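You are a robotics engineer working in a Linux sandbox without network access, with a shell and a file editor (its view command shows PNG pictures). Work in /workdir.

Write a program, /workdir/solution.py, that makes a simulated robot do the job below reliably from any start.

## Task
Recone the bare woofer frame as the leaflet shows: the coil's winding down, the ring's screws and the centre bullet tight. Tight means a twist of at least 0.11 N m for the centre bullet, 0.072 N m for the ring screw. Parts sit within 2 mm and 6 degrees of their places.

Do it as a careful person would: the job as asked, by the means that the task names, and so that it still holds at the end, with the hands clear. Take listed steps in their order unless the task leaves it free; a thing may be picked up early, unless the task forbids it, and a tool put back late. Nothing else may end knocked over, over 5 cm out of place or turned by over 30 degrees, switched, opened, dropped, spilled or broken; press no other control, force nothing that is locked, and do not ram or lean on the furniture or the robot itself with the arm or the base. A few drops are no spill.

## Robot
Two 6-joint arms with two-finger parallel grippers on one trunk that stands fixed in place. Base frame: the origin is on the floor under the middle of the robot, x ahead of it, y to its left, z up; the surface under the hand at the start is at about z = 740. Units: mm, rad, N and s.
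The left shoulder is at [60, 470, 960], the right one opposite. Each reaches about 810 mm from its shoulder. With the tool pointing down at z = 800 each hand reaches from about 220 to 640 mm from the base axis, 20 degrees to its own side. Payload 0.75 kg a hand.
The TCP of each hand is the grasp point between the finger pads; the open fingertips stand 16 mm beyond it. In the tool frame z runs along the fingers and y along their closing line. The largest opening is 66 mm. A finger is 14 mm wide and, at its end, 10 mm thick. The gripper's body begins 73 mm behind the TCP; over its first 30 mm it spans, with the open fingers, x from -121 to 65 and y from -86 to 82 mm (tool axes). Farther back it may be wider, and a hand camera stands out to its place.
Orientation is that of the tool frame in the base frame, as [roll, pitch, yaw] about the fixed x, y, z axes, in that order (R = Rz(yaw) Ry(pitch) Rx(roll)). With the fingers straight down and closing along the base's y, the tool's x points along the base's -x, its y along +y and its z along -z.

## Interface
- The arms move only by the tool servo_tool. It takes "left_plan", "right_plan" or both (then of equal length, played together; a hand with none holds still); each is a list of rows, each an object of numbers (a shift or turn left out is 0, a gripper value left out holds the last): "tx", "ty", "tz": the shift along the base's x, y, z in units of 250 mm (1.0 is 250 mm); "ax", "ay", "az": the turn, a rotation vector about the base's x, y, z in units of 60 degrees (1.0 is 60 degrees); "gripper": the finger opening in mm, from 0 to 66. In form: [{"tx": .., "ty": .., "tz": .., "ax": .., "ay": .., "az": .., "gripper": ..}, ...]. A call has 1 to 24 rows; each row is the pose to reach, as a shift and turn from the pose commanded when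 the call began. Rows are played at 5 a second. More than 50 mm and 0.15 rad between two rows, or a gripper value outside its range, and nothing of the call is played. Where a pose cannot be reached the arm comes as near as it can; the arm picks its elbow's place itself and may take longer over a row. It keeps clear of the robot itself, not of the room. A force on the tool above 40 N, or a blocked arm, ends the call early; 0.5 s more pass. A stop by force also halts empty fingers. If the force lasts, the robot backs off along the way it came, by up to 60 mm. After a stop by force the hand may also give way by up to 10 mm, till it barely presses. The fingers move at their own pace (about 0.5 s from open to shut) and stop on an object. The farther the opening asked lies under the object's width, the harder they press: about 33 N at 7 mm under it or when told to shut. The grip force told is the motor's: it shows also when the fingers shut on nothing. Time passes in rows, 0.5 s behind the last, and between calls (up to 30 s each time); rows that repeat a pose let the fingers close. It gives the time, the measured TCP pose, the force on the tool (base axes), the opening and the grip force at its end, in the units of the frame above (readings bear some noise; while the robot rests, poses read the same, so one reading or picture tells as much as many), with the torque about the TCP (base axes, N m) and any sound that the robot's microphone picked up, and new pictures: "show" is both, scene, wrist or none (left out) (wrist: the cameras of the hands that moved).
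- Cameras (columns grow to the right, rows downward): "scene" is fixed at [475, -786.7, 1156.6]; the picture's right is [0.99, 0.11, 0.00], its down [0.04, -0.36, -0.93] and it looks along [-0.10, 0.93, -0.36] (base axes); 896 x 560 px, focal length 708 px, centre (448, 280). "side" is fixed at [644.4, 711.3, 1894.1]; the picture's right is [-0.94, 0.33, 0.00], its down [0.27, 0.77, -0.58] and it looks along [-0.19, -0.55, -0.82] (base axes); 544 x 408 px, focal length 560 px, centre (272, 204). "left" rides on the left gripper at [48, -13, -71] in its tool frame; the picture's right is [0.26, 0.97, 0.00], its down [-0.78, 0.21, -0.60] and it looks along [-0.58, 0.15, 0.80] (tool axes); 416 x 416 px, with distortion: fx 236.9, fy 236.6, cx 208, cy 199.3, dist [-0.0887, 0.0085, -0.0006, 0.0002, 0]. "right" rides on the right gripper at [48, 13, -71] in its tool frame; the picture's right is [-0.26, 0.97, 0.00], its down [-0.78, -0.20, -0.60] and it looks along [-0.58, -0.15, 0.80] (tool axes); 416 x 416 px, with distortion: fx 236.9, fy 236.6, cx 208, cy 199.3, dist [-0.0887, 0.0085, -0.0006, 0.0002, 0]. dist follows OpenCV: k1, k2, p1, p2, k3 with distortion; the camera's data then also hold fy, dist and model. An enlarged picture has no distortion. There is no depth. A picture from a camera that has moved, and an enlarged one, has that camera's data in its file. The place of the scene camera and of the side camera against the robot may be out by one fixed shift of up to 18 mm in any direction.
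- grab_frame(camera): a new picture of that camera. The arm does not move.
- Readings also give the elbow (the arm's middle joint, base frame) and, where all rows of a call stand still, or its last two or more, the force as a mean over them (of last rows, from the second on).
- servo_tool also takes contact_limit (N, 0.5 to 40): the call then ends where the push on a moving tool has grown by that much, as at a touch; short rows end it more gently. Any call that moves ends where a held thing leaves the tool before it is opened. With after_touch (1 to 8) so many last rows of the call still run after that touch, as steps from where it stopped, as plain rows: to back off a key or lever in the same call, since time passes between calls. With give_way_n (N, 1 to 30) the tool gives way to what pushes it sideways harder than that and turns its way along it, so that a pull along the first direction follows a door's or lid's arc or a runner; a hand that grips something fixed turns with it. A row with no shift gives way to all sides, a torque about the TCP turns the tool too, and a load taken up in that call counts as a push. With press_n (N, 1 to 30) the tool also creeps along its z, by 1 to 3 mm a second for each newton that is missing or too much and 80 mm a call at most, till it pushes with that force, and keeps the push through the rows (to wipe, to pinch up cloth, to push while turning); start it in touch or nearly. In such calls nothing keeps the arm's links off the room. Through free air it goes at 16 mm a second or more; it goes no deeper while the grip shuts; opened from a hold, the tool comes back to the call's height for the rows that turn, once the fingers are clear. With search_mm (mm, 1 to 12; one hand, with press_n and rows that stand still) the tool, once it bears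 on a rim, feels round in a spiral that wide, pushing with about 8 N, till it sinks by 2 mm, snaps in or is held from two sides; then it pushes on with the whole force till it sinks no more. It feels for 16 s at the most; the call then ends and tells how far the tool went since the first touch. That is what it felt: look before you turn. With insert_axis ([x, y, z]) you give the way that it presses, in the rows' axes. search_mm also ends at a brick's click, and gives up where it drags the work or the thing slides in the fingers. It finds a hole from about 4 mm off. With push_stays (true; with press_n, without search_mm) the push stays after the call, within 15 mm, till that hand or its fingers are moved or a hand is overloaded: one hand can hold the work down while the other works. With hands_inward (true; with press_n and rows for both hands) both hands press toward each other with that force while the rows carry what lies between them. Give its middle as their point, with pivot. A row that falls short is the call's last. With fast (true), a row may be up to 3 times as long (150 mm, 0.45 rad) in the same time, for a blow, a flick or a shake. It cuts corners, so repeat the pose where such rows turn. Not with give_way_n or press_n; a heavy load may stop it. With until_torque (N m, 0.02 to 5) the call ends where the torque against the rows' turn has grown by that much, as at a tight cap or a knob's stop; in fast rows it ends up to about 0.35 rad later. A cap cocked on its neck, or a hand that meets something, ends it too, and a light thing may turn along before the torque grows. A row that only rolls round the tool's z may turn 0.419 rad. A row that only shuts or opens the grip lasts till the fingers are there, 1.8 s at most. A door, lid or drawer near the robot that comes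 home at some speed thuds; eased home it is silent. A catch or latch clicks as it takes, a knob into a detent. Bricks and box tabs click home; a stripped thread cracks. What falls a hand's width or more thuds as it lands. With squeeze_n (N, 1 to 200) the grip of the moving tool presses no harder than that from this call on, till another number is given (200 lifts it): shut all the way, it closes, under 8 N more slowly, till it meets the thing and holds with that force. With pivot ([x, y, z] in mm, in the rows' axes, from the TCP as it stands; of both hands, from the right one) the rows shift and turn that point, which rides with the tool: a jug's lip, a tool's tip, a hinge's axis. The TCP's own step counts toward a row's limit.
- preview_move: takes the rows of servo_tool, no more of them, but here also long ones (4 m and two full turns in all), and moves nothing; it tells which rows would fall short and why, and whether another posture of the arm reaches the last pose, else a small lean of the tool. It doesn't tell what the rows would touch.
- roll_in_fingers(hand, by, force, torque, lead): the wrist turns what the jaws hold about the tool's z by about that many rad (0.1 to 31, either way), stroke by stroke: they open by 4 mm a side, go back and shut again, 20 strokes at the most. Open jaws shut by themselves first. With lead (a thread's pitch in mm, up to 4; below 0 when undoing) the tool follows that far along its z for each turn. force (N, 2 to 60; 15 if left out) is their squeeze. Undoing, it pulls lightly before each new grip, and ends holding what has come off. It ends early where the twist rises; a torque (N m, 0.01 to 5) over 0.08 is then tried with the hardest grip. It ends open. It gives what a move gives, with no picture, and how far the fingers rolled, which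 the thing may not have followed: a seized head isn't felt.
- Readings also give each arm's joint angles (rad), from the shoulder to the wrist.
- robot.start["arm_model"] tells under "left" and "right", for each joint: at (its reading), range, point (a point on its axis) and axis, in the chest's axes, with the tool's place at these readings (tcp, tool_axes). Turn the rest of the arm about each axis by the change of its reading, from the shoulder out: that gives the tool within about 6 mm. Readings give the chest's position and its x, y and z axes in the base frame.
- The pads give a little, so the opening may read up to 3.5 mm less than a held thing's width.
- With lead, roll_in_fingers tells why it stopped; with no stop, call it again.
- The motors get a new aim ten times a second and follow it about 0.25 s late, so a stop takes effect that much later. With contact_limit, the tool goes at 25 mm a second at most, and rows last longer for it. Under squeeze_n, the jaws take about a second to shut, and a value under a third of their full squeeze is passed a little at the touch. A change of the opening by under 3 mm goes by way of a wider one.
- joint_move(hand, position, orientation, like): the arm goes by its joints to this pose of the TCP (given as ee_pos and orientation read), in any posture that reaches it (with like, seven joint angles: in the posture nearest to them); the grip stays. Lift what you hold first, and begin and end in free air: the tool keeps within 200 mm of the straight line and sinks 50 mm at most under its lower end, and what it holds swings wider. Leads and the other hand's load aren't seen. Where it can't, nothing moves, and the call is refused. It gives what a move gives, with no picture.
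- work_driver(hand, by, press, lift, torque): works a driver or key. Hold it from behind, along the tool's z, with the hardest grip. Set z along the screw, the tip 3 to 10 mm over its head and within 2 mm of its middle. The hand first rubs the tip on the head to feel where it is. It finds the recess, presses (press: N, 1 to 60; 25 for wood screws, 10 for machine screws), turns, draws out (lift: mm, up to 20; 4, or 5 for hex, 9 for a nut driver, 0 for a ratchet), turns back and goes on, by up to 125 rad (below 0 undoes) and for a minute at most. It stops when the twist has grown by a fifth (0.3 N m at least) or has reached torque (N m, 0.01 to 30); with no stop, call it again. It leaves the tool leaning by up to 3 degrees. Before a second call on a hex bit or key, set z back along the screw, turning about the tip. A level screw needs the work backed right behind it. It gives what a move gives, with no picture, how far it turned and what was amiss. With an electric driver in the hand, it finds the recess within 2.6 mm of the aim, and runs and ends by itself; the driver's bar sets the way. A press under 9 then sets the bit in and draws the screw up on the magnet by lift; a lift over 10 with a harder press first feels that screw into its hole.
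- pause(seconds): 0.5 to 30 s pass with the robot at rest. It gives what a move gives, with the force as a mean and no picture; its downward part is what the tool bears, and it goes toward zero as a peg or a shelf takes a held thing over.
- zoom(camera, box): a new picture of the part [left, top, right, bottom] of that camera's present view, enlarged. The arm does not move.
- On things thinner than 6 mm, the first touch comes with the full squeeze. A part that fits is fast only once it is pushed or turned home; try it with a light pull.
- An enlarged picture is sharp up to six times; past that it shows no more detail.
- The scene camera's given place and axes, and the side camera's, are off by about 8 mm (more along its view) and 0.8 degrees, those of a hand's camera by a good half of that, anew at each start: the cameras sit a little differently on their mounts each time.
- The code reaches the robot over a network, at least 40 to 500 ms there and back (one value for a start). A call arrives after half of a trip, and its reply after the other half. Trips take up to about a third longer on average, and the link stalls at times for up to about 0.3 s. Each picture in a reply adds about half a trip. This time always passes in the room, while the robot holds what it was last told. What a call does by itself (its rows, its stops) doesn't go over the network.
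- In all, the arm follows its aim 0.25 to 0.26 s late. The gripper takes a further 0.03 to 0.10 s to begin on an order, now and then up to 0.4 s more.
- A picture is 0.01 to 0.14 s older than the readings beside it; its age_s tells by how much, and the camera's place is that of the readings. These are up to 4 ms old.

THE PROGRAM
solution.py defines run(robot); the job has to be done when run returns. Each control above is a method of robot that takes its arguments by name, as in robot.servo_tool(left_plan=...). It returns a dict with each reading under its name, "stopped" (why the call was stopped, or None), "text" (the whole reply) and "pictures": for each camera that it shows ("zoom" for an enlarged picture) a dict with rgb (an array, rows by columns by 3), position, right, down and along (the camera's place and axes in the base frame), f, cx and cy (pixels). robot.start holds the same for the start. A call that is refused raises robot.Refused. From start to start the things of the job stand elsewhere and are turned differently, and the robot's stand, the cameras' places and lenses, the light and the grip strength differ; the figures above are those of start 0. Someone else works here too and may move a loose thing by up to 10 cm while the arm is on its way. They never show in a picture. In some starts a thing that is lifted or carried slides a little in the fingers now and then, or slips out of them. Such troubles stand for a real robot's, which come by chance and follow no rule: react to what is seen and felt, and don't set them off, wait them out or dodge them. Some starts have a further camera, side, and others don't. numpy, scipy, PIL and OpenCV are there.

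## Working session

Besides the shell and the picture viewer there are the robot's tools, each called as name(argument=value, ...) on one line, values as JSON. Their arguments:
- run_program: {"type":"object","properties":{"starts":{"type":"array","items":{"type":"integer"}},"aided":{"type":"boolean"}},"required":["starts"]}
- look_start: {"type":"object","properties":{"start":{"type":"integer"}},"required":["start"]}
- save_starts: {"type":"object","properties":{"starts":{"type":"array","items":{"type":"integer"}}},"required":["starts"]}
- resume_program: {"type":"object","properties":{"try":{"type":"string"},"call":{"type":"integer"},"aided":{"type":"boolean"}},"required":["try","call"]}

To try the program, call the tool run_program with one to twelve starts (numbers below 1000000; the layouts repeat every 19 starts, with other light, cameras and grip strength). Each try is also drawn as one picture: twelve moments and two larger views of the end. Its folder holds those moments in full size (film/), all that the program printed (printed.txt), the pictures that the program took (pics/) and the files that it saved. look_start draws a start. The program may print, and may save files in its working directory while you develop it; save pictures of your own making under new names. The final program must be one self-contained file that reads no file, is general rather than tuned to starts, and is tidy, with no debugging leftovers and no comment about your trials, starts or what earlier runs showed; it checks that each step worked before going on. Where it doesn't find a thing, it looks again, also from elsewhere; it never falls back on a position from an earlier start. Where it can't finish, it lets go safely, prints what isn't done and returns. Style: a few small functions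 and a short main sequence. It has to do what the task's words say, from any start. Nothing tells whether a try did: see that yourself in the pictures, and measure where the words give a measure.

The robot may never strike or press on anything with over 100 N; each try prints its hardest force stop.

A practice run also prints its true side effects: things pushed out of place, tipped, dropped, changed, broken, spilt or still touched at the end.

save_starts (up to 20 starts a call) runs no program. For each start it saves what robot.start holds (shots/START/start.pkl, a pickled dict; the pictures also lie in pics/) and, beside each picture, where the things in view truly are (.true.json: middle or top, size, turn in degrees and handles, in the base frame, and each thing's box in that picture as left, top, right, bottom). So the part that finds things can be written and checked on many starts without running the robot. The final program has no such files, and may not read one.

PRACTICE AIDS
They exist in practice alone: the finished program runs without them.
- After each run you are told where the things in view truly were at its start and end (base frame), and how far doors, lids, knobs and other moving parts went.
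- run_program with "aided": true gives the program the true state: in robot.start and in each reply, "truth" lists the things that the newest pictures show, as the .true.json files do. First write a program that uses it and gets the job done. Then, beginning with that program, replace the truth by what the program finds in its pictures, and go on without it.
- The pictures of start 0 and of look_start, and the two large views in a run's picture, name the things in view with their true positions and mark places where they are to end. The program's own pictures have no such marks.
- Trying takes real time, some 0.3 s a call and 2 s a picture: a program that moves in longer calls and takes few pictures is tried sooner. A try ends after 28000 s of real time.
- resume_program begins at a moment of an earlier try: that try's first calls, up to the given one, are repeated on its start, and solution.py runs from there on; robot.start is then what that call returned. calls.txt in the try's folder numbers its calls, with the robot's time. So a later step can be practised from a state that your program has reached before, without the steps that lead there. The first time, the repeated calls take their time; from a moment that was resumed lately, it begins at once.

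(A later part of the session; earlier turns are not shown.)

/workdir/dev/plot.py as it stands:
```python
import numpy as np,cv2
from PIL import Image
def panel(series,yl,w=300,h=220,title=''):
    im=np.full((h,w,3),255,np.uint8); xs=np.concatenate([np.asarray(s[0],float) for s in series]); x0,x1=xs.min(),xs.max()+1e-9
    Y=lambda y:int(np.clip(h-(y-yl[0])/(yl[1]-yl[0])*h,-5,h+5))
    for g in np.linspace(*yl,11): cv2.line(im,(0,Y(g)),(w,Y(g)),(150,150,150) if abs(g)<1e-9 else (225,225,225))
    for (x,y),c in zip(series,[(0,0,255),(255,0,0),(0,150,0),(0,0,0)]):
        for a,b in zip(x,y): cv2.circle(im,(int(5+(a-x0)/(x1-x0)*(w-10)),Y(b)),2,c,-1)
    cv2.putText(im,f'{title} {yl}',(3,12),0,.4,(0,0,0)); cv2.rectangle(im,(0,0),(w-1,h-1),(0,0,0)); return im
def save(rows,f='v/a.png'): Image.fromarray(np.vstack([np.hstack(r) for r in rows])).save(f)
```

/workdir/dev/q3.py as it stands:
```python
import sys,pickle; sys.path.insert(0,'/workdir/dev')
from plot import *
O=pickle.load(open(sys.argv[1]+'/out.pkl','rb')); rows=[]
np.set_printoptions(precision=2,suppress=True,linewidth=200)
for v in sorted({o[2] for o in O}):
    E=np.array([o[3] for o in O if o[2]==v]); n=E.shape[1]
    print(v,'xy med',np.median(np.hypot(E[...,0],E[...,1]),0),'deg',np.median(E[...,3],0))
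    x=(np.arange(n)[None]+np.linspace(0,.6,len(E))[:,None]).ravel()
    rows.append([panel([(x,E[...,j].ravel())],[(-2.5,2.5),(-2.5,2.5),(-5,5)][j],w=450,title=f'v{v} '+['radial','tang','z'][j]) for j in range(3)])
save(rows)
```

run_program(starts=[1])

```text
start 1: the program ran to its end; ended at 824 s after 628 calls; force stops 0; side effects: none; picture: runs/013_start1/film.png
truly, at the start (base frame, mm): bare woofer frame middle [359.0, 81.0, 776.0], turned -102.0 degrees; voice coil middle [403.0, 203.0, 760.0], turned -100.0 degrees; spider ring middle [338.0, 323.0, 754.0], turned -87.0 degrees; paper cone middle [495.0, 355.0, 754.0], turned -139.0 degrees; clamp ring middle [392.0, -195.0, 744.0], turned 4.0 degrees; centre bullet middle [504.0, -91.0, 777.0], turned -97.0 degrees; ring screw middle [574.0, 85.0, 749.0], turned -17.0 degrees; ring screw middle [382.0, -83.0, 749.0], turned 5.0 degrees; ring screw middle [560.0, 216.0, 749.0], turned -150.0 degrees; ring screw middle [494.0, 101.0, 749.0], turned 118.0 degrees; electric cross screwdriver middle [549.0, -148.0, 899.0], turned -90.0 degrees; way bar (green end pushed in: it drives in; red: o middle [544.0, -148.0, 848.0], slid to 5.0 (shut -5.0, open 5.0); cross screwdriver middle [550.0, -234.0, 841.0], turned -90.0 degrees; electric cross screwdriver shaft middle [550.0, -148.0, 795.0], turned to -0.0 degrees (shut 0.0, open 360.0); leaflet middle [746.0, 225.0, 873.0], turned -84.0 degrees
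truly, at the end (base frame, mm): bare woofer frame middle [359.0, 81.0, 776.0], turned -102.0 degrees; voice coil middle [403.0, 203.0, 760.0], turned -100.0 degrees; spider ring middle [338.0, 323.0, 754.0], turned -87.0 degrees; paper cone middle [495.0, 355.0, 754.0], turned -139.0 degrees; clamp ring middle [392.0, -195.0, 744.0], turned 4.0 degrees; centre bullet middle [504.0, -91.0, 777.0], turned -97.0 degrees; ring screw middle [574.0, 85.0, 749.0], turned -17.0 degrees; ring screw middle [382.0, -83.0, 749.0], turned 5.0 degrees; ring screw middle [560.0, 216.0, 749.0], turned -150.0 degrees; ring screw middle [494.0, 101.0, 749.0], turned 118.0 degrees; scrap tray middle [420.0, -490.0, 754.0], turned -90.0 degrees; cross screwdriver middle [550.0, -234.0, 841.0], turned -90.0 degrees; electric cross screwdriver middle [549.0, -148.0, 899.0], turned -90.0 degrees; mini-speaker body middle [380.0, -680.0, 767.0], turned -90.0 degrees; way bar (green end pushed in: it drives in; red: o middle [544.0, -148.0, 848.0], slid to 5.0 (shut -5.0, open 5.0)
truly, parts that move: way bar (green end pushed in: it drives in; red: o slides from -5 (shut) to 5 (open) mm: 5 at the start, 5 to 5 on the way, 5 at the end; electric cross screwdriver shaft turns from 0 (shut) to 360 (open) degrees: -0 at the start, -0 to -0 on the way, -0 at the end
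```

```bash
cd /workdir; python3 dev/q3.py runs/013_start1
```

```text
0 xy med [1.97 1.13 0.79 1.05 1.08 0.7  1.07 0.72 0.79 0.56 0.61 0.73] deg [0.49 0.45 0.36 0.34 0.35 0.3  0.3  0.28 0.25 0.24 0.22 0.31]
1 xy med [1.21 1.39 0.79 0.91 1.03 0.78 0.61 0.43 0.44 0.6  0.71 0.68] deg [0.29 0.42 0.43 0.45 0.52 0.58 0.58 0.58 0.44 0.41 0.86 1.21]
2 xy med [2.15 0.79 1.14 1.24 1.01 1.11 1.04 0.87 0.9  0.81 0.74 0.95] deg [0.25 0.27 0.46 0.42 0.49 0.49 0.47 0.56 0.59 0.64 0.8  0.78]
3 xy med [1.69 1.14 0.83 0.69 0.68 0.78 0.79 0.62 0.51 0.76 0.76 0.43] deg [0.32 0.37 0.29 0.3  0.36 0.41 0.65 0.72 0.68 0.67 0.69 1.07]
```

View /workdir/v/a.png

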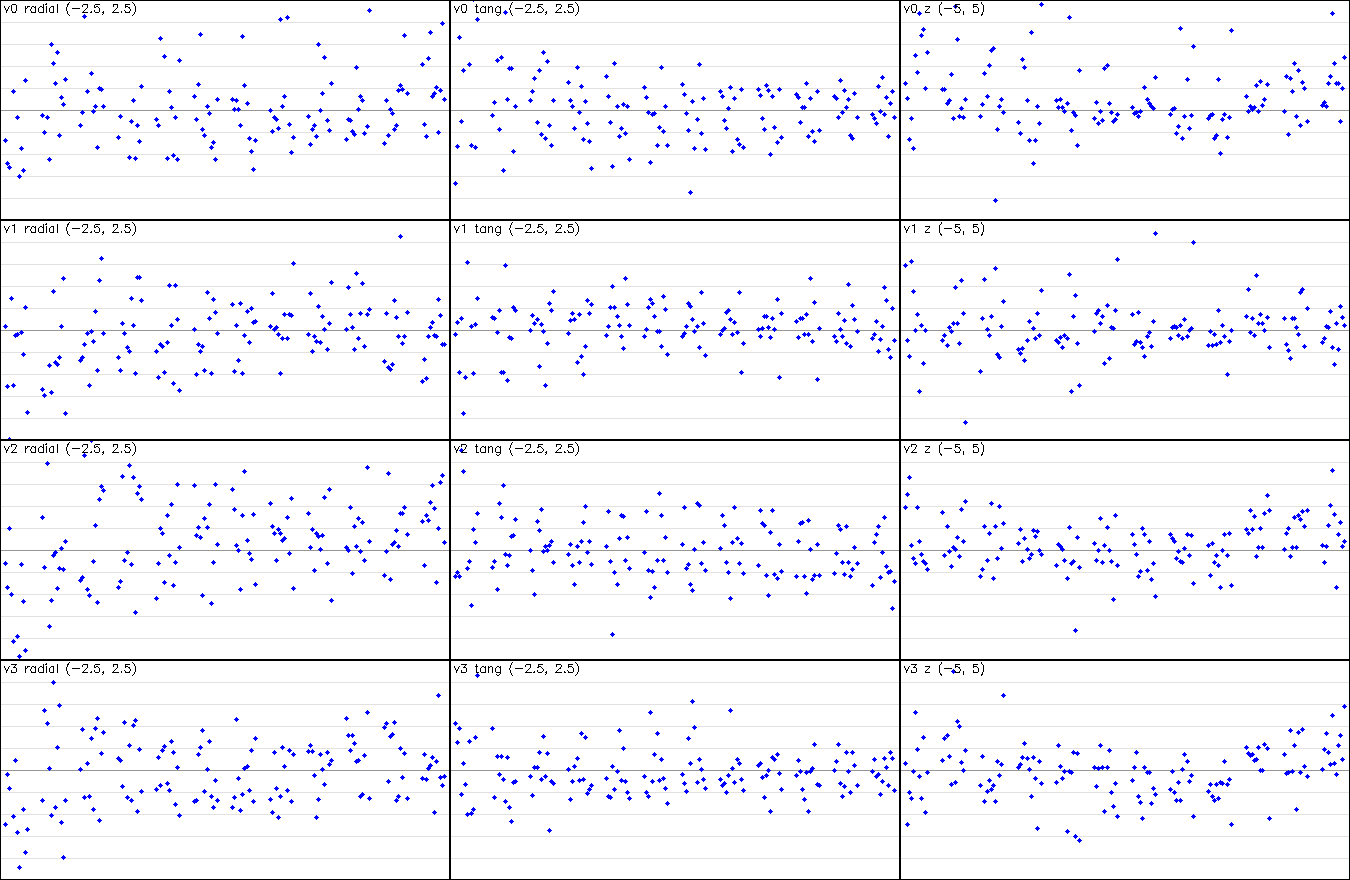

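```bash
cd /workdir; ls; ls src dev runs; wc -l src/*.py
```

```text
__pycache__
build.sh
dev
mont.py
pics
runs
shots
solution.py
src
start0
v
dev:
base.py
cal.pkl
cal.py
cal2.py
cal3.py
e1.py
e2.py
e3.py
e4.py
e5.py
e6.py
e7.py
e8.py
geo.py
kin.py
lib.py
load.py
p5.py
play.py
play2.py
play3.py
plot.py
q1.py
q10.py
q2.py
q3.py
q4.py
q5.py
q6.py
q7.py
q8.py
q9.py
rec.py
show.py
t1.py

runs:
002_start1
003_start1
004_start0
004_start10
005_start1
006_start1
006_start20
007_start1
008_start1
009_start7
010_start7
011_start10
012_start1
013_start1

src:
a_geometry.py
b_arm.py
c_parts.py
d_vision.py
e_calibrate.py
f_planning.py
   82 src/a_geometry.py
  136 src/b_arm.py
   74 src/c_parts.py
  125 src/d_vision.py
   78 src/e_calibrate.py
   66 src/f_planning.py
  561 total
```

```bash
cd /workdir; cat src/a_geometry.py src/b_arm.py
```

```text
"""Recone the woofer: coil, spider, cone, clamp ring, four screws, centre bullet.

The arms' readings are off by millimetres and degrees, so each arm is first calibrated on the woofer
frame with its hand camera. Parts are located, on the bench and in the fingers, by fitting their outlines.
Lengths are in mm; poses are 4 x 4 matrices in the base frame.
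"""
import cv2
import numpy as np
from scipy.ndimage import map_coordinates
from scipy.optimize import least_squares
from scipy.spatial.transform import Rotation

BENCH = 740.0
RIM = 805.0
UP = np.array([0.0, 0.0, 1.0])
inv, norm = np.linalg.inv, np.linalg.norm


class Trouble(Exception):
    """A step could not be done."""


# ---------------------------------------------------------------- geometry

def turn(vector):
    return cv2.Rodrigues(np.array(vector, float))[0]


def turn_vector(rotation):
    return Rotation.from_matrix(rotation).as_rotvec()


def about_y(angle):
    return turn([0, angle, 0])


def about_z(angle):
    return turn([0, 0, angle])


def pose(position=(0, 0, 0), rotation=None):
    matrix = np.eye(4)
    matrix[:3, 3] = position
    if rotation is not None:
        matrix[:3, :3] = rotation
    return matrix


def nudged(matrix, step):
    """The pose shifted by step[:3] and turned about its own origin by step[3:], both in the outer axes."""
    return pose(matrix[:3, 3] + step[:3], turn(step[3:]) @ matrix[:3, :3])


def shifted(matrix, shift):
    return pose(matrix[:3, 3] + shift, matrix[:3, :3])


def gap(start, end):
    """The step that nudges one pose onto another."""
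    return np.r_[end[:3, 3] - start[:3, 3], turn_vector(end[:3, :3] @ start[:3, :3].T)]


def placed(matrix, points):
    return np.asarray(points, float) @ matrix[:3, :3].T + matrix[:3, 3]


def heading(vector):
    return np.arctan2(vector[1], vector[0])


def level(angle):
    return np.stack([np.cos(angle), np.sin(angle), np.zeros_like(angle)], -1)


def wrapped(angle, period=2 * np.pi):
    return (angle + period / 2) % period - period / 2


def hand_down(yaw, tilt=0.0):
    """Fingers down, leaning by tilt about their closing line so that they point toward yaw."""
    return about_z(yaw) @ about_y(np.pi - tilt)


# ---------------------------------------------------------------- arms

UPPER_ARM, UPPER_ARM_BEND, FOREARM, HAND = 305.85, 0.196, 300.0, 199.8
REACH = 597.0
JOINT_GIVE = np.array([4.0, 7.5, 5.0, 25.0, 13.0, 0.0]) / 1000  # rad of lag for each N m
LEAD_UP = np.array([1.5, 8.0, 5.0, 2.0, 4.0, 2.0]) / 1000  # lag at which friction lets a joint go
LEAD_DOWN = np.array([1.5, 22.0, 5.0, 2.0, 4.0, 2.0]) / 1000
ROW_UNITS = np.repeat([250, np.pi / 3], 3)
DEGREE = np.pi / 180
ERROR_SPREAD = np.r_[np.array([1, 1, 1, 3, 3, 3]) * DEGREE, [4.0] * 3, [0.5 * DEGREE] * 2, [4.0] * 3, [0.5 * DEGREE] * 3]


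def forward(q):
    """The tool's pose, seen from the shoulder, at these six joint angles."""
    waist, pitch = about_z(q[0]), q[1] + q[2]
    wrist = waist @ (UPPER_ARM * about_y(q[1] + UPPER_ARM_BEND)[:, 2] + FOREARM * about_y(pitch)[:, 2])
    rotation = waist @ about_y(pitch) @ about_z(q[3]) @ about_y(q[4]) @ about_z(q[5])
    return pose(wrist + HAND * rotation[:, 2], rotation)


def backward(tool):
    """The joint angles, elbow up, for a tool pose seen from the shoulder."""
    wrist = tool[:3, 3] - HAND * tool[:3, 2]
    span = min(norm(wrist), UPPER_ARM + FOREARM - 1e-3)
    bend = np.arccos((span ** 2 - UPPER_ARM ** 2 - FOREARM ** 2) / (2 * UPPER_ARM * FOREARM))
    upper = np.arctan2(norm(wrist[:2]), wrist[2]) - np.arctan2(FOREARM * np.sin(bend), UPPER_ARM + FOREARM * np.cos(bend))
    rest = (about_z(heading(wrist)) @ about_y(upper + bend)).T @ tool[:3, :3]
    return np.array([heading(wrist), upper - UPPER_ARM_BEND, bend + UPPER_ARM_BEND, heading(rest[:, 2]),
                     np.arccos(np.clip(rest[2, 2], -1, 1)), np.arctan2(rest[2, 1], -rest[2, 0])])


def jacobian(q):
    return np.array([gap(forward(q), forward(q + step)) for step in np.eye(6) * 1e-5]).T / 1e-5


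def lead(travel):
    """How far the command must run ahead of joints that are to travel this way."""
    return np.where(travel > 0, LEAD_UP, LEAD_DOWN) * np.clip(travel / 0.004, -1, 1)


def camera_pose(picture):
    axes = np.array([picture["right"], picture["down"], picture["along"]]).T
    return pose(picture["position"], Rotation.from_matrix(axes).as_matrix())


class Arm:
    """One arm. Its poses are true ones: the readings, corrected by the calibrated errors."""

    def __init__(self, robot, name):
        self.robot, self.name = robot, name
        self.side = 1 if name == "left" else -1
        self.shoulder = np.array(robot.start["arm_model"][name]["point"][1]) + robot.start["chest position"]
        self.error = np.zeros(len(ERROR_SPREAD))
        self.balance = np.zeros(3)
        self.lens = robot.start["pictures"][name]
        self.note(robot.start)
        self.mount = inv(shifted(forward(self.q), self.shoulder)) @ camera_pose(self.lens)

    def note(self, reply):
        rotation = Rotation.from_euler("xyz", reply[self.name + "_orientation"]).as_matrix()
        self.q = backward(pose(reply[self.name + "_ee_pos"] - self.shoulder, rotation))
        self.opening = reply[self.name + "_gripper_width"]
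        self.reply = reply
        force, arm = np.array(reply[self.name + "_wrist_force"]), jacobian(self.q)
        moment = reply[self.name + "_moment"] - np.cross(HAND * rotation[:, 2], force) / 1000
        self.lag = -JOINT_GIVE * (arm.T @ np.r_[force / 1000, moment])
        return reply

    def base(self, error):
        return pose(self.shoulder + error[6:9], turn([error[9], error[10], 0]))

    def tool(self, q=None, error=None):
        q, error = self.q if q is None else q, self.error if error is None else error
        return self.base(error) @ forward(q + error[:6])

    def eye(self, error=None):
        """The hand camera's pose in the tool frame."""
        return nudged(self.mount, (self.error if error is None else error)[11:])

    def joints(self, tool):
        return backward(inv(self.base(self.error)) @ tool) - self.error[:6]

    def reaches(self, tool, margin=0.0):
        q = self.joints(tool)
        span = norm(tool[:3, 3] - HAND * tool[:3, 2] - self.base(self.error)[:3, 3])
        return 200 < span < REACH - margin and abs(q[3]) < 1.5 and 0.3 < q[4] < 2.1 and abs(q[5]) < 2.85

    def play(self, steps, gripper=None, **options):
        """Plays rows given as steps, in mm and rad, from the present command."""
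        rows = [dict(zip(("tx", "ty", "tz", "ax", "ay", "az"), map(float, step / ROW_UNITS))) for step in steps]
        if gripper is not None:
            rows = [dict(row, gripper=float(gripper)) for row in rows]
        return self.note(self.robot.servo_tool(**{self.name + "_plan": rows}, **options))

    def follow(self, path, **options):
        """Plays a path of joint angles, leading each joint so that friction does not bend it."""
        for first in range(0, len(path), 22):
            part, command = [self.q] + path[first:first + 22], forward(self.q + self.lag)
            steps = [gap(command, forward(b + lead((b - a) * len(path)))) for a, b in zip(part, part[1:])]
            if self.play(steps + steps[-1:], **options)["stopped"]:
                return False
        return True

    def line(self, goal, pace=25.0):
        start = self.tool()
        step = gap(start, goal)
        count = int(max(norm(step[:3]) / pace, norm(step[3:]) / 0.09)) + 1
        return [self.joints(nudged(start, step * (i + 1) / count)) for i in range(count)]

    def arc(self, goal, start=None):
        start, end = self.q if start is None else self.joints(start), self.joints(goal)
        poses = [forward(q) for q in np.linspace(start, end, 9)]
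        steps = np.array([gap(a, b) for a, b in zip(poses, poses[1:])])
        count = int(8 * max(norm(steps[:, :3], axis=1).max() / 28, norm(steps[:, 3:], axis=1).max() / 0.11)) + 1
        return list(np.linspace(start, end, count + 1)[1:])

    def move(self, goal, pace=25.0, **options):
        return self.follow(self.line(goal, pace), **options)

    def correct(self, goal, gains=(0.5, 0.5, 0.5), **options):
        """Adds a share of what is still missing to the command."""
        step = gap(forward(self.q), forward(self.joints(goal))) * [*gains, 0.3, 0.3, 0.3]
        return self.play([step / 2, step], **options)

    def glide(self, goal, tolerance=0.5, tries=16):
        """Homes in on a pose from above, so that the shoulder's friction never turns round."""
        for _ in range(tries):
            miss = gap(self.tool(), goal)
            if norm(miss[:2]) < tolerance and miss[2] > -0.6:
                break
            self.correct(goal, (0.5, 0.5, 0.6))
        return gap(self.tool(), goal)

    def grip(self, opening, **options):
        return self.play([np.zeros(6)] * 2, gripper=opening, **options)
```

```bash
cd /workdir; cat src/c_parts.py src/d_vision.py
```

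```text
# ---------------------------------------------------------------- the parts' looks

# Colours are mixes of log red, green, blue and saturation that rise where an outline is crossed outward.
BRIGHTER = np.array([1, 1, 1, 0]) / 3
GREENER = np.array([-1, 1, 0, 0.0])
BLUER = np.array([-0.5, -0.5, 1, 0])
RICHER = np.array([0, 0, 0, 3.0])
NEAR, FAR, ALL = 1, -1, 0


class Shape:
    """A turned part, with its origin under its middle: circles and walls that show as edges."""

    def __init__(self, name, radius, height, circles=(), walls=(), softness=0.15):
        self.name, self.radius, self.height = name, radius, height
        self.circles, self.walls, self.softness = circles, walls, softness

    def outline(self, eye):
        """Points on the edges seen from eye, the outward normals of the planes of sight there, and their colours."""
        points, normals, colours = [], [], []
        for radius, z, side, colour, *middle in self.circles:
            outward = level(np.linspace(0, 2 * np.pi, int(16 + 2 * radius), endpoint=False))
            spots = radius * outward + z * UP + sum(middle)
            across = np.cross(np.cross(UP, outward), eye - spots) * np.sign(eye[2] - z)
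            seen = side * np.sum(outward * (eye - spots), axis=1) >= 0
            points += [spots[seen]]
            normals += [across[seen]]
            colours += [colour] * seen.sum()
        for (r0, z0), (r1, z1), colour in self.walls:
            slope = (r0 - r1) / (z1 - z0)
            cosine = (r0 - slope * (eye[2] - z0)) / norm(eye[:2])
            for angle in heading(eye) + np.arccos(cosine) * np.array([-1, 1]) if abs(cosine) < 1 else ():
                points += [np.linspace(r0 * level(angle) + z0 * UP, r1 * level(angle) + z1 * UP, 8)]
                normals += [np.tile(level(angle) + slope * UP, (8, 1))]
                colours += [colour] * 8
        return np.vstack(points), np.vstack(normals), np.array(colours)


HOLE_CIRCLE = 68.0
INSERTS = HOLE_CIRCLE * level(np.pi / 2 * np.arange(4))
FRAME = Shape("frame", 75, 65,
              [(74.7, 65, FAR, BRIGHTER), (74.7, 54, NEAR, BRIGHTER)]
              + [(4.66, 65, ALL, -BRIGHTER, spot) for spot in INSERTS]
              + [(3.26, 65, ALL, BRIGHTER, spot) for spot in INSERTS])
COIL = Shape("coil", 14.2, 40, [(14.2, 40, FAR, BLUER), (12.35, 40, ALL, BRIGHTER), (14.2, 1, NEAR, GREENER)],
             [((14.2, 2), (14.2, 38), GREENER)])
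SPIDER = Shape("spider", 28.8, 8, [(28.6, 2, FAR, BLUER), (28.7, 0.3, NEAR, BLUER), (18.5, 8, ALL, -BRIGHTER), (15, 8, ALL, BRIGHTER)])
CONE = Shape("cone", 61.2, 28, [(61.2, 22, FAR, BRIGHTER), (61.2, 19.5, NEAR, BRIGHTER), (21, 28, ALL, -BRIGHTER), (18.5, 28, ALL, BRIGHTER)])
RING = Shape("ring", 74.8, 7.6,
             [(74.8, 7.6, FAR, GREENER), (74.8, 0, NEAR, GREENER), (58.6, 7.6, NEAR, -GREENER), (58.6, 0, FAR, -GREENER)]
             + [(3.3, 7.6, NEAR, BRIGHTER, spot) for spot in HOLE_CIRCLE * level(np.pi / 4 * np.arange(8))])
SCREW = Shape("screw", 4.4, 18, [(4.1, 17.3, FAR, RICHER), (2.2, 0.3, NEAR, RICHER)], [((2.3, 0.5), (2.3, 8), RICHER)], softness=0.35)
BULLET = Shape("bullet", 11.5, 74, [(7, 70.5, FAR, RICHER)],
               [((11.5, 58), (9.5, 66), RICHER), ((9.5, 66), (7, 70.5), RICHER), ((11.5, 12), (11.5, 56), BRIGHTER)], softness=0.6)


class Fingertips:
    """The ends of the two fingers, in the tool frame."""
    softness = 0.15

    def __init__(self, opening):
        self.opening = opening

    def outline(self, eye):
        points, normals = [], []
        corners = np.array([[-2.2, 0, 13], [-1.8, 0, 16], [8.4, 0, 16], [9.3, 0, 13.7]])
        for side in (-1, 1):
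            for start, end in zip(corners, corners[1:]):
                spots = np.linspace(start, end, 14)[3:-3] + [0, side * self.opening / 2, 0]
                points += [spots]
                normals += [side * np.cross(eye - spots, end - start)]
        return np.vstack(points), np.vstack(normals), np.tile(BRIGHTER, (48, 1))


# ---------------------------------------------------------------- seeing

FINGER = np.array([[x, y, z] for xs, thick, z in (((-2.3, 9), 3.5, 16.4), ((-16, 33), 24, -42)) for x in xs for y in (-0.3, thick)])


def finger_points(opening, side):
    return (FINGER + [0, opening / 2, 0]) * [1, side, 1]


def lens_pixel(arm, point, tool=None):
    """Where a point shows in the hand camera's own, distorted picture, and how far ahead of it the point lies."""
    seen = placed(inv((arm.tool() if tool is None else tool) @ arm.eye()), point)
    flat = seen[:2] / seen[2]
    square, (k1, k2) = flat @ flat, arm.lens["dist"][:2]
    return flat * (1 + k1 * square + k2 * square ** 2) * arm.lens["f"] + [arm.lens["cx"], arm.lens["cy"]], seen[2]


class View:
    """An enlarged picture from a hand camera, in log colours, with the fingers blanked out."""

    def __init__(self, arm, box, blank=True):
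        picture = arm.robot.zoom(camera=arm.name, box=[float(edge) for edge in box])["pictures"]["zoom"]
        self.arm, self.f, self.middle = arm, picture["f"], np.array([picture["cx"], picture["cy"]]) - 0.5
        self.q = backward(shifted(camera_pose(picture) @ inv(arm.mount), -arm.shoulder))
        self.rgb = picture["rgb"]
        logs = np.log(cv2.GaussianBlur(picture["rgb"].astype(np.float32), (0, 0), 0.7) + 10) + arm.balance
        self.colours = np.dstack([logs, logs.std(axis=2)]).astype(np.float32)
        for side in (-1, 1) if blank else ():
            corners = self.pixels(placed(self.tool(), finger_points(arm.opening, side)))
            cv2.fillConvexPoly(self.colours, cv2.convexHull(corners.round().astype(np.int32)), (np.nan,) * 4)

    def tool(self):
        return self.arm.tool(self.q)

    def camera(self, error=None):
        return self.arm.tool(self.q, error) @ self.arm.eye(error)

    def pixels(self, points, error=None):
        seen = placed(inv(self.camera(error)), points)
        return seen[..., :2] / np.maximum(seen[..., 2:], 1) * self.f + self.middle

    def sample(self, pixels):
        x, y = pixels.astype(np.float32).transpose(2, 0, 1)
        return cv2.remap(self.colours, x, y, cv2.INTER_LINEAR, borderValue=(np.nan,) * 4)


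def look(arm, point, radius, blank=True):
    """A view of a ball of this radius round a point, from where the hand is."""
    size = len(arm.lens["rgb"])
    pixel, depth = lens_pixel(arm, point)
    half = np.clip(radius * arm.lens["f"] / depth, size / 12, size / 2)
    pixel = np.clip(pixel, half, size - half)
    return View(arm, np.r_[pixel - half, pixel + half], blank)


class Edges:
    """The edges found in a view within reach (mm) of a shape's expected outline."""

    def __init__(self, view, shape, at, reach):
        camera = inv(at) @ view.camera()
        points, normals, colours = shape.outline(camera[:3, 3])
        normals = (normals @ camera[:3, :3])[:, :2]
        normals /= norm(normals, axis=1, keepdims=True)
        self.view, self.pixel = view, np.median(placed(inv(camera), points)[:, 2]) / view.f
        self.blur = max(1.0, shape.softness / self.pixel)
        count = int(max(reach / self.pixel / self.blur, 1.5) * 2) + 2
        steps = np.arange(-count, count + 1) * self.blur / 2
        expected = view.pixels(placed(at, points))
        profiles = np.einsum("nsc,nc->ns", view.sample(expected[:, None] + steps[:, None] * normals[:, None]), colours)
        rises = profiles[:, 3:] + profiles[:, 2:-1] - profiles[:, 1:-2] - profiles[:, :-3]
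        visible = np.isfinite(rises).all(axis=1)
        rises = np.nan_to_num(rises)
        best = 1 + rises[:, 1:-1].argmax(axis=1)
        before, peak, after = (rises[np.arange(len(best)), best + i] for i in (-1, 0, 1))
        offsets = steps[best] + self.blur * (0.75 + (before - after) / np.minimum(before - 2 * peak + after, -1e-6) / 4)
        good = visible & (peak > 0.12) & (peak >= before) & (peak >= after)
        self.points, self.normals, self.visible = points[good], normals[good], visible.sum()
        self.found = (expected + offsets[:, None] * normals)[good]

    def misses(self, at, error=None):
        return np.sum((self.view.pixels(placed(at, self.points), error) - self.found) * self.normals, axis=1) / self.blur


def tamed(misses, scale):
    """Residuals in which strays count for little."""
    return np.sign(misses) * np.sqrt(np.log1p((misses / scale) ** 2))


def fit(shape, guess, views, spread, reaches=(4, 2, 1, 0.5)):
    """The shape's pose, free by spread (in its own axes), that suits the views best, and the share of its outline found."""
    spread, free = np.diag(spread) if np.ndim(spread) == 1 else spread, np.zeros(len(spread))

    def at(free):
        return guess @ nudged(np.eye(4), free @ spread)

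    for reach in reaches:
        edges = [Edges(view, shape, at(free), reach) for view in views]
        free = least_squares(lambda x: np.concatenate([x] + [tamed(e.misses(at(x)), max(0.5, reach / e.pixel / e.blur / 4)) for e in edges]),
                             free, max_nfev=12).x
    found = sum(np.sum(abs(e.misses(at(free))) < 1) for e in edges)
    return at(free), found / max(sum(e.visible for e in edges), 20 * len(views))


def from_above(view, middle, half, step):
    """The view's colours on a level square round middle, and the points of that square."""
    line = np.arange(-half, half + step / 2, step)
    points = np.stack(np.broadcast_arrays(line[:, None], line[None], 0.0), -1) + middle
    return view.sample(view.pixels(points)), points


def ring_mean(values, inner, outer, step, least=0.4):
    """The mean of values on a ring round each point, where enough of it is seen."""
    line = np.arange(-int(outer / step), int(outer / step) + 1) * step
    radii = np.hypot(line[:, None], line[None])
    kernel = ((radii >= inner) & (radii <= outer)).astype(np.float32)
    seen, total = (cv2.filter2D(layer.astype(np.float32), -1, kernel, borderType=cv2.BORDER_CONSTANT)
                   for layer in (np.isfinite(values), np.nan_to_num(values)))
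    return np.where(seen > least * kernel.sum(), total / np.maximum(seen, 1), np.nan)


def peak(score, points):
    index = np.unravel_index(np.argmax(np.nan_to_num(score, nan=-9)), score.shape)
    return points[index], np.nan_to_num(score[index], nan=-9)
```

```bash
cd /workdir; cat src/e_calibrate.py src/f_planning.py; cat build.sh; cat dev/rec.py dev/lib.py dev/show.py
```

```text
# ---------------------------------------------------------------- calibration

def sight_frame(view, near, half):
    """The frame's pose in one view, found by its brass inserts within half of near, and the share of its outline seen."""
    colours, points = from_above(view, [near[0, 3], near[1, 3], RIM], half + 78, 1.0)
    brass, light = np.maximum(colours @ -BLUER, 0), colours @ BRIGHTER
    spots = np.clip(np.nan_to_num(ring_mean(brass, 0, 5, 1.0) - 2 * ring_mean(brass, 6, 8, 1.0)), 0, 0.1)
    spots, rim = cv2.blur(spots, (5, 5)), np.nan_to_num(ring_mean(light, 79, 86, 1.0) - ring_mean(light, 63, 73, 1.0))
    finds = []
    for yaw in heading(near[:3, 0]) + np.radians(np.arange(-45, 45, 2)):
        score = sum(np.roll(spots, -spot[:2].round().astype(int), axis=(0, 1)) for spot in INSERTS @ about_z(yaw).T)
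        finds.append((*peak(score + 0.2 * rim, points), yaw))
    middle, _, yaw = max(finds, key=lambda find: find[1])
    return fit(FRAME, pose(middle - 65 * UP, about_z(yaw)), [view], [3, 3, 6, 0.02, 0.02, 0.03], reaches=(4, 3, 2, 1, 0.5))


def aimed(arm, target, rotation, distance):
    """The tool pose of this rotation whose camera sees target at this distance, just past the fingertips."""
    eye = arm.eye()
    sight = eye[:3, 3] + distance * (eye[:3, 2] + 0.1 * eye[:3, 1])
    return pose(target - rotation @ sight, rotation)


def viewpoints(arm, target, count, lowest, distances):
    """Poses that look at target and differ as much as they can in the arm's joint angles."""
    chance, options = np.random.default_rng(0), []
    for _ in range(1500):
        yaw, lean = heading(target - arm.shoulder) + chance.uniform(-2.6, 2.6), chance.uniform(-0.55, 0.55, 2)
        tool = aimed(arm, target, turn([*lean, 0]) @ hand_down(yaw), chance.uniform(*distances))
        steep = (tool @ arm.eye())[2, 2] < -0.72
        if steep and tool[2, 3] > lowest and 230 < tool[0, 3] < 540 and arm.reaches(tool, 15):
            options.append(tool)
    angles, chosen = np.array([arm.joints(tool) for tool in options]) * [2, 2, 2, 1, 1.5, 1], [0]
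    while len(chosen) < min(count, len(options)):
        chosen.append(np.argmax(norm(angles[:, None] - angles[chosen], axis=2).min(axis=1)))
    return [options[i] for i in sorted(chosen, key=lambda i: angles[i, 5])] if options else []


def adjust(arm, sightings, frame, freedom, fingertips=()):
    """Sets the arm's errors so that all its sightings show one level frame; returns that frame's pose."""
    def unpack(free):
        return free[:-3] * ERROR_SPREAD, nudged(frame, freedom * np.r_[free[-3:-1] * 30, 0, 0, 0, free[-1] * 0.2])

    def misses(free, scale):
        error, at = unpack(free)
        return np.concatenate([free] + [tamed(edges.misses(at, error), scale) for edges in sightings]
                              + [tamed(edges.misses(arm.tool(edges.view.q, error), error), scale) for edges in fingertips])

    free = np.r_[arm.error / ERROR_SPREAD, 0, 0, 0]
    for scale in (20, 2, 0.7):
        free = least_squares(misses, free, args=(scale,), max_nfev=8).x
    arm.error, frame = unpack(free)
    return frame


def calibrate(arm, frame, freedom):
    """Looks at the frame from many sides and learns the arm's errors; returns the frame's pose."""
    sightings, fingertips = [], []
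    for number, tool in enumerate(viewpoints(arm, frame[:3, 3] + 65 * UP, 12, 995, (200, 330))):
        arm.follow(arm.arc(tool))
        if number % 4 == 1:
            fingertips.append(look(arm, placed(arm.tool(), [3, 0, 14]), 50, blank=False))
        view = look(arm, frame[:3, 3] + 60 * UP, 95 if sightings else 130)
        at, share = sight_frame(view, frame, 25 if sightings else 60)
        print(round(share,2),end=' ')
        if share > 0.6:
            if freedom and not sightings:
                frame = pose([*at[:2, 3], BENCH], about_z(heading(at[:3, 0])))
            sightings.append(Edges(view, FRAME, at, 0.5))
            frame = adjust(arm, sightings, frame, freedom)
    print(arm.error[11:14])
    for reach in (2, 0.7):
        tips = [Edges(view, Fingertips(arm.opening), view.tool(), reach) for view in fingertips]
        frame = adjust(arm, sightings, frame, freedom, tips)
        print([(len(e.points),round(float(np.median(abs(e.misses(e.view.tool())))),2)) for e in tips])
    return frame


# ---------------------------------------------------------------- keeping clear

def box_points(low, high, spacing=20):
    """Points on the faces of a box."""
    axes = [np.linspace(a, b, int((b - a) / spacing) + 2) for a, b in zip(low, high)]
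    points = np.stack(np.meshgrid(*axes), -1).reshape(-1, 3)
    return points[((points == low) | (points == high)).any(axis=1)]


HAND_BODY = np.vstack([box_points(*box) for box in (
    ((-47, -86, -108), (37, 86, -73)), ((35, -28, -95), (65, 28, -66)),
    ((-132, -30, -165), (-40, 30, -95)), ((-35, -30, -225), (30, 30, -108)))])
FINGER_BODY = np.vstack([np.linspace([x0, y0, 16], [x1, y1, -52], 9) for x0, x1 in ((-2, -30), (9, 40)) for y0, y1 in ((0, 0), (5, 28))])
TIP = np.array([3.3, 0, 16])  # the middle of the fingers' ends


def hand_points(arm, tool, opening):
    """Points on the fingers, the hand and the forearm's underside."""
    q, finger = arm.joints(tool), FINGER_BODY + [0, opening / 2, 0]
    elbow = arm.shoulder + about_z(q[0]) @ (UPPER_ARM * about_y(q[1] + UPPER_ARM_BEND)[:, 2])
    forearm = np.linspace(placed(tool, [0, 0, -HAND]), elbow, 12)[:, None] + 25 * np.vstack([level(q[0] + np.array([-1.57, 1.57])), -UP])
    return np.vstack([placed(tool, np.vstack([finger, finger * [1, -1, 1], HAND_BODY])), forearm.reshape(-1, 3)])


class Room:
    """What stands on the bench, as upright cylinders (x, y, radius, top), and the foot of the leaflet."""

    def __init__(self):
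        self.fixtures, self.leaflet = [], ([0], [900])

    def clearance(self, points, things):
        x, y, z = points.T
        posts = np.array(self.fixtures + [thing.post() for thing in things]).T[:, :, None]
        beside, above = np.hypot(x - posts[0], y - posts[1]) - posts[2], z - posts[3]
        stand = np.maximum(x - 225, z - 850)
        leaflet = np.maximum(0.87 * (np.interp(y, *self.leaflet) + 0.55 * (z - BENCH) - x), z - 1010)
        return min(np.maximum(beside, above).min(), stand.min(), leaflet.min())


class Part:
    """A thing of the job, where it was last seen."""

    def __init__(self, shape, at):
        self.shape, self.at = shape, at

    def middle(self):
        return placed(self.at, self.shape.height / 2 * UP)

    def post(self):
        upright = abs(self.at[2, 2])
        lean, half = np.sqrt(max(1 - upright ** 2, 0)), self.shape.height / 2
        return (*self.middle()[:2], self.shape.radius + half * lean, self.middle()[2] + half * upright + self.shape.radius * lean)


def grasp(shape, spin, tilt):
    """The tool's pose in the part's frame, for fingers that point toward spin and lean by tilt."""
    height, _ = GRIPS[shape.name]
    rotation = hand_down(spin, tilt)
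    spot = (height + 2.5 * abs(np.sin(tilt))) * UP + (66.7 * level(spin + np.pi / 2) if shape is RING else 0)
    return pose(spot - rotation @ TIP, rotation)


# How high on each part the fingers end, and how wide it is there.
GRIPS = {"coil": (27, 28.4), "spider": (3.3, 37), "cone": (17, 42), "ring": (2.5, 16.2), "screw": (13, 8.6), "bullet": (47, 23)}
#!/bin/bash
# build.sh [dev file]: library pieces + recorder + experiment
cd /workdir; if [ -n "$1" ]; then cat src/[a-y]_*.py dev/rec.py "$@" > solution.py; else cat src/*.py > solution.py; fi; python3 -m py_compile solution.py
import numpy as np, pickle, time
from scipy.spatial.transform import Rotation as Rot
np.set_printoptions(precision=2,suppress=True,linewidth=200)
class Rec:
    def __init__(s,robot):
        s.r=robot; s.log=[('start',{},s.strip(robot.start))]; s.start=robot.start; s.Refused=robot.Refused; s.last=dict(robot.start)
    def strip(s,r):
        d=dict(r)
        if 'pictures' in d: d['pictures']={c:{k:v for k,v in p.items() if k!='rgb'} for c,p in d['pictures'].items()}
        return d
    def __getattr__(s,n):
        def f(**k):
            r=getattr(s.r,n)(**k); s.log.append((n,k,s.strip(r))); s.last.update(r); return r
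        return f
    def save(s): pickle.dump(s.log,open('log.pkl','wb'))
def tr(R,name): return [t for t in R.start['truth'] if name in t['name']]
def parkpose(a): return pose([300,a.side*500,1040],hand_down(0))
def aided_setup(R,which=('left','right')):
    arms=[Arm(R,'left'),Arm(R,'right')]
    for a in arms: a.follow(a.arc(parkpose(a)))
    t=tr(R,'woofer')[0]; F=pose(t['centre'][:2]+[740],about_z(np.radians(t['yaw']+45)))
    for a in arms:
        if a.name in which:
            calibrate(a,F,0); a.follow(a.arc(parkpose(a))); print(a.name,np.degrees(a.error[:6]),a.error[6:9],a.error[11:14])
    pickle.dump(([a.error for a in arms],F),open('cal.pkl','wb'))
    return arms,F
# offline use of the library
import sys,pickle,glob,json; sys.path.insert(0,'/workdir/dev'); sys.path.insert(0,'/workdir')
for f in sorted(glob.glob('/workdir/src/[a-y]_*.py')): exec(compile(open(f).read(),f,'exec'))
from load import load
from mont import mont
np.set_printoptions(precision=2,suppress=True,linewidth=200)
class Fake:
    def __init__(s,log):
        s.start=dict(log[0][2]); s.start['pictures']={c:dict(p,rgb=np.zeros((416,416,3),np.uint8)) for c,p in s.start['pictures'].items()}
    def zoom(s,**k): return {'pictures':{'zoom':s.next}}
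def replay(run):
    log,P=load(run); R=Fake(log); arms={n:Arm(R,n) for n in('left','right')}; V=[]
    for p in P:
        if p['cam'] in arms and 'dist' not in p:
            R.next=p; a=arms[p['cam']]; a.note(p['read']); v=View(a,[0]*4); v.call=p['call']; v.opening=a.opening; v.file=p['file']; V.append(v)
    return log,arms,V
def truth(log,name): return [t for t in log[0][2]['truth'] if name in t['name']]
def draw(v,shape=None,at=None,k=2,edges=True):
    im=cv2.resize(v.rgb,None,fx=k,fy=k,interpolation=cv2.INTER_CUBIC); m=cv2.resize(np.isnan(v.colours[...,0]).astype(np.uint8),None,fx=k,fy=k)
    cv2.drawContours(im,cv2.findContours(m,0,1)[0],-1,(255,0,255),1)
    if shape is not None:
        P,_,_=shape.outline((inv(at)@v.camera())[:3,3])
        for u in v.pixels(placed(at,P)): cv2.circle(im,tuple(np.round((u+.5)*k-.5).astype(int).tolist()),1,(0,255,255),-1)
        if edges:
            for u in Edges(v,shape,at,.5).found: cv2.circle(im,tuple(np.round((u+.5)*k-.5).astype(int).tolist()),1,(255,0,0),-1)
    return im
def session(run):
    log,arms,V=replay(run); err,F=pickle.load(open(run+'/cal.pkl','rb'))
    arms['left'].error,arms['right'].error=err
    log,P=load(run); R=arms['left'].robot; V={}
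    for p in P:
        if p['cam'] in arms and 'dist' not in p:
            R.next=p; a=arms[p['cam']]; a.note(p['read']); v=View(a,[0]*4); v.call=p['call']; v.opening=a.opening; v.file=p['file']; V[v.call]=v
    try: tags=pickle.load(open(run+'/tags.pkl','rb'))
    except Exception: tags=[]
    return log,arms,F,V,tags
# show.py run [substring ...] : montage of tagged views with outlines
exec(open('/workdir/dev/lib.py').read())
log,arms,F,V,tags=session(sys.argv[1]); SH={s.name:s for s in(FRAME,COIL,SPIDER,CONE,RING,SCREW,BULLET)}
ims=[]
for t,c,at in tags:
    if len(sys.argv)>2 and not any(k in t for k in sys.argv[2:]): continue
    im=draw(V[c],SH[t.split()[1]] if at is not None else None,at,1); cv2.putText(im,f'{t} {c}',(3,14),0,.5,(255,255,0)); ims.append(im)
mont(ims[:20],'v/a.png',5 if len(ims)>12 else 4,380 if len(ims)>12 else 416)
```

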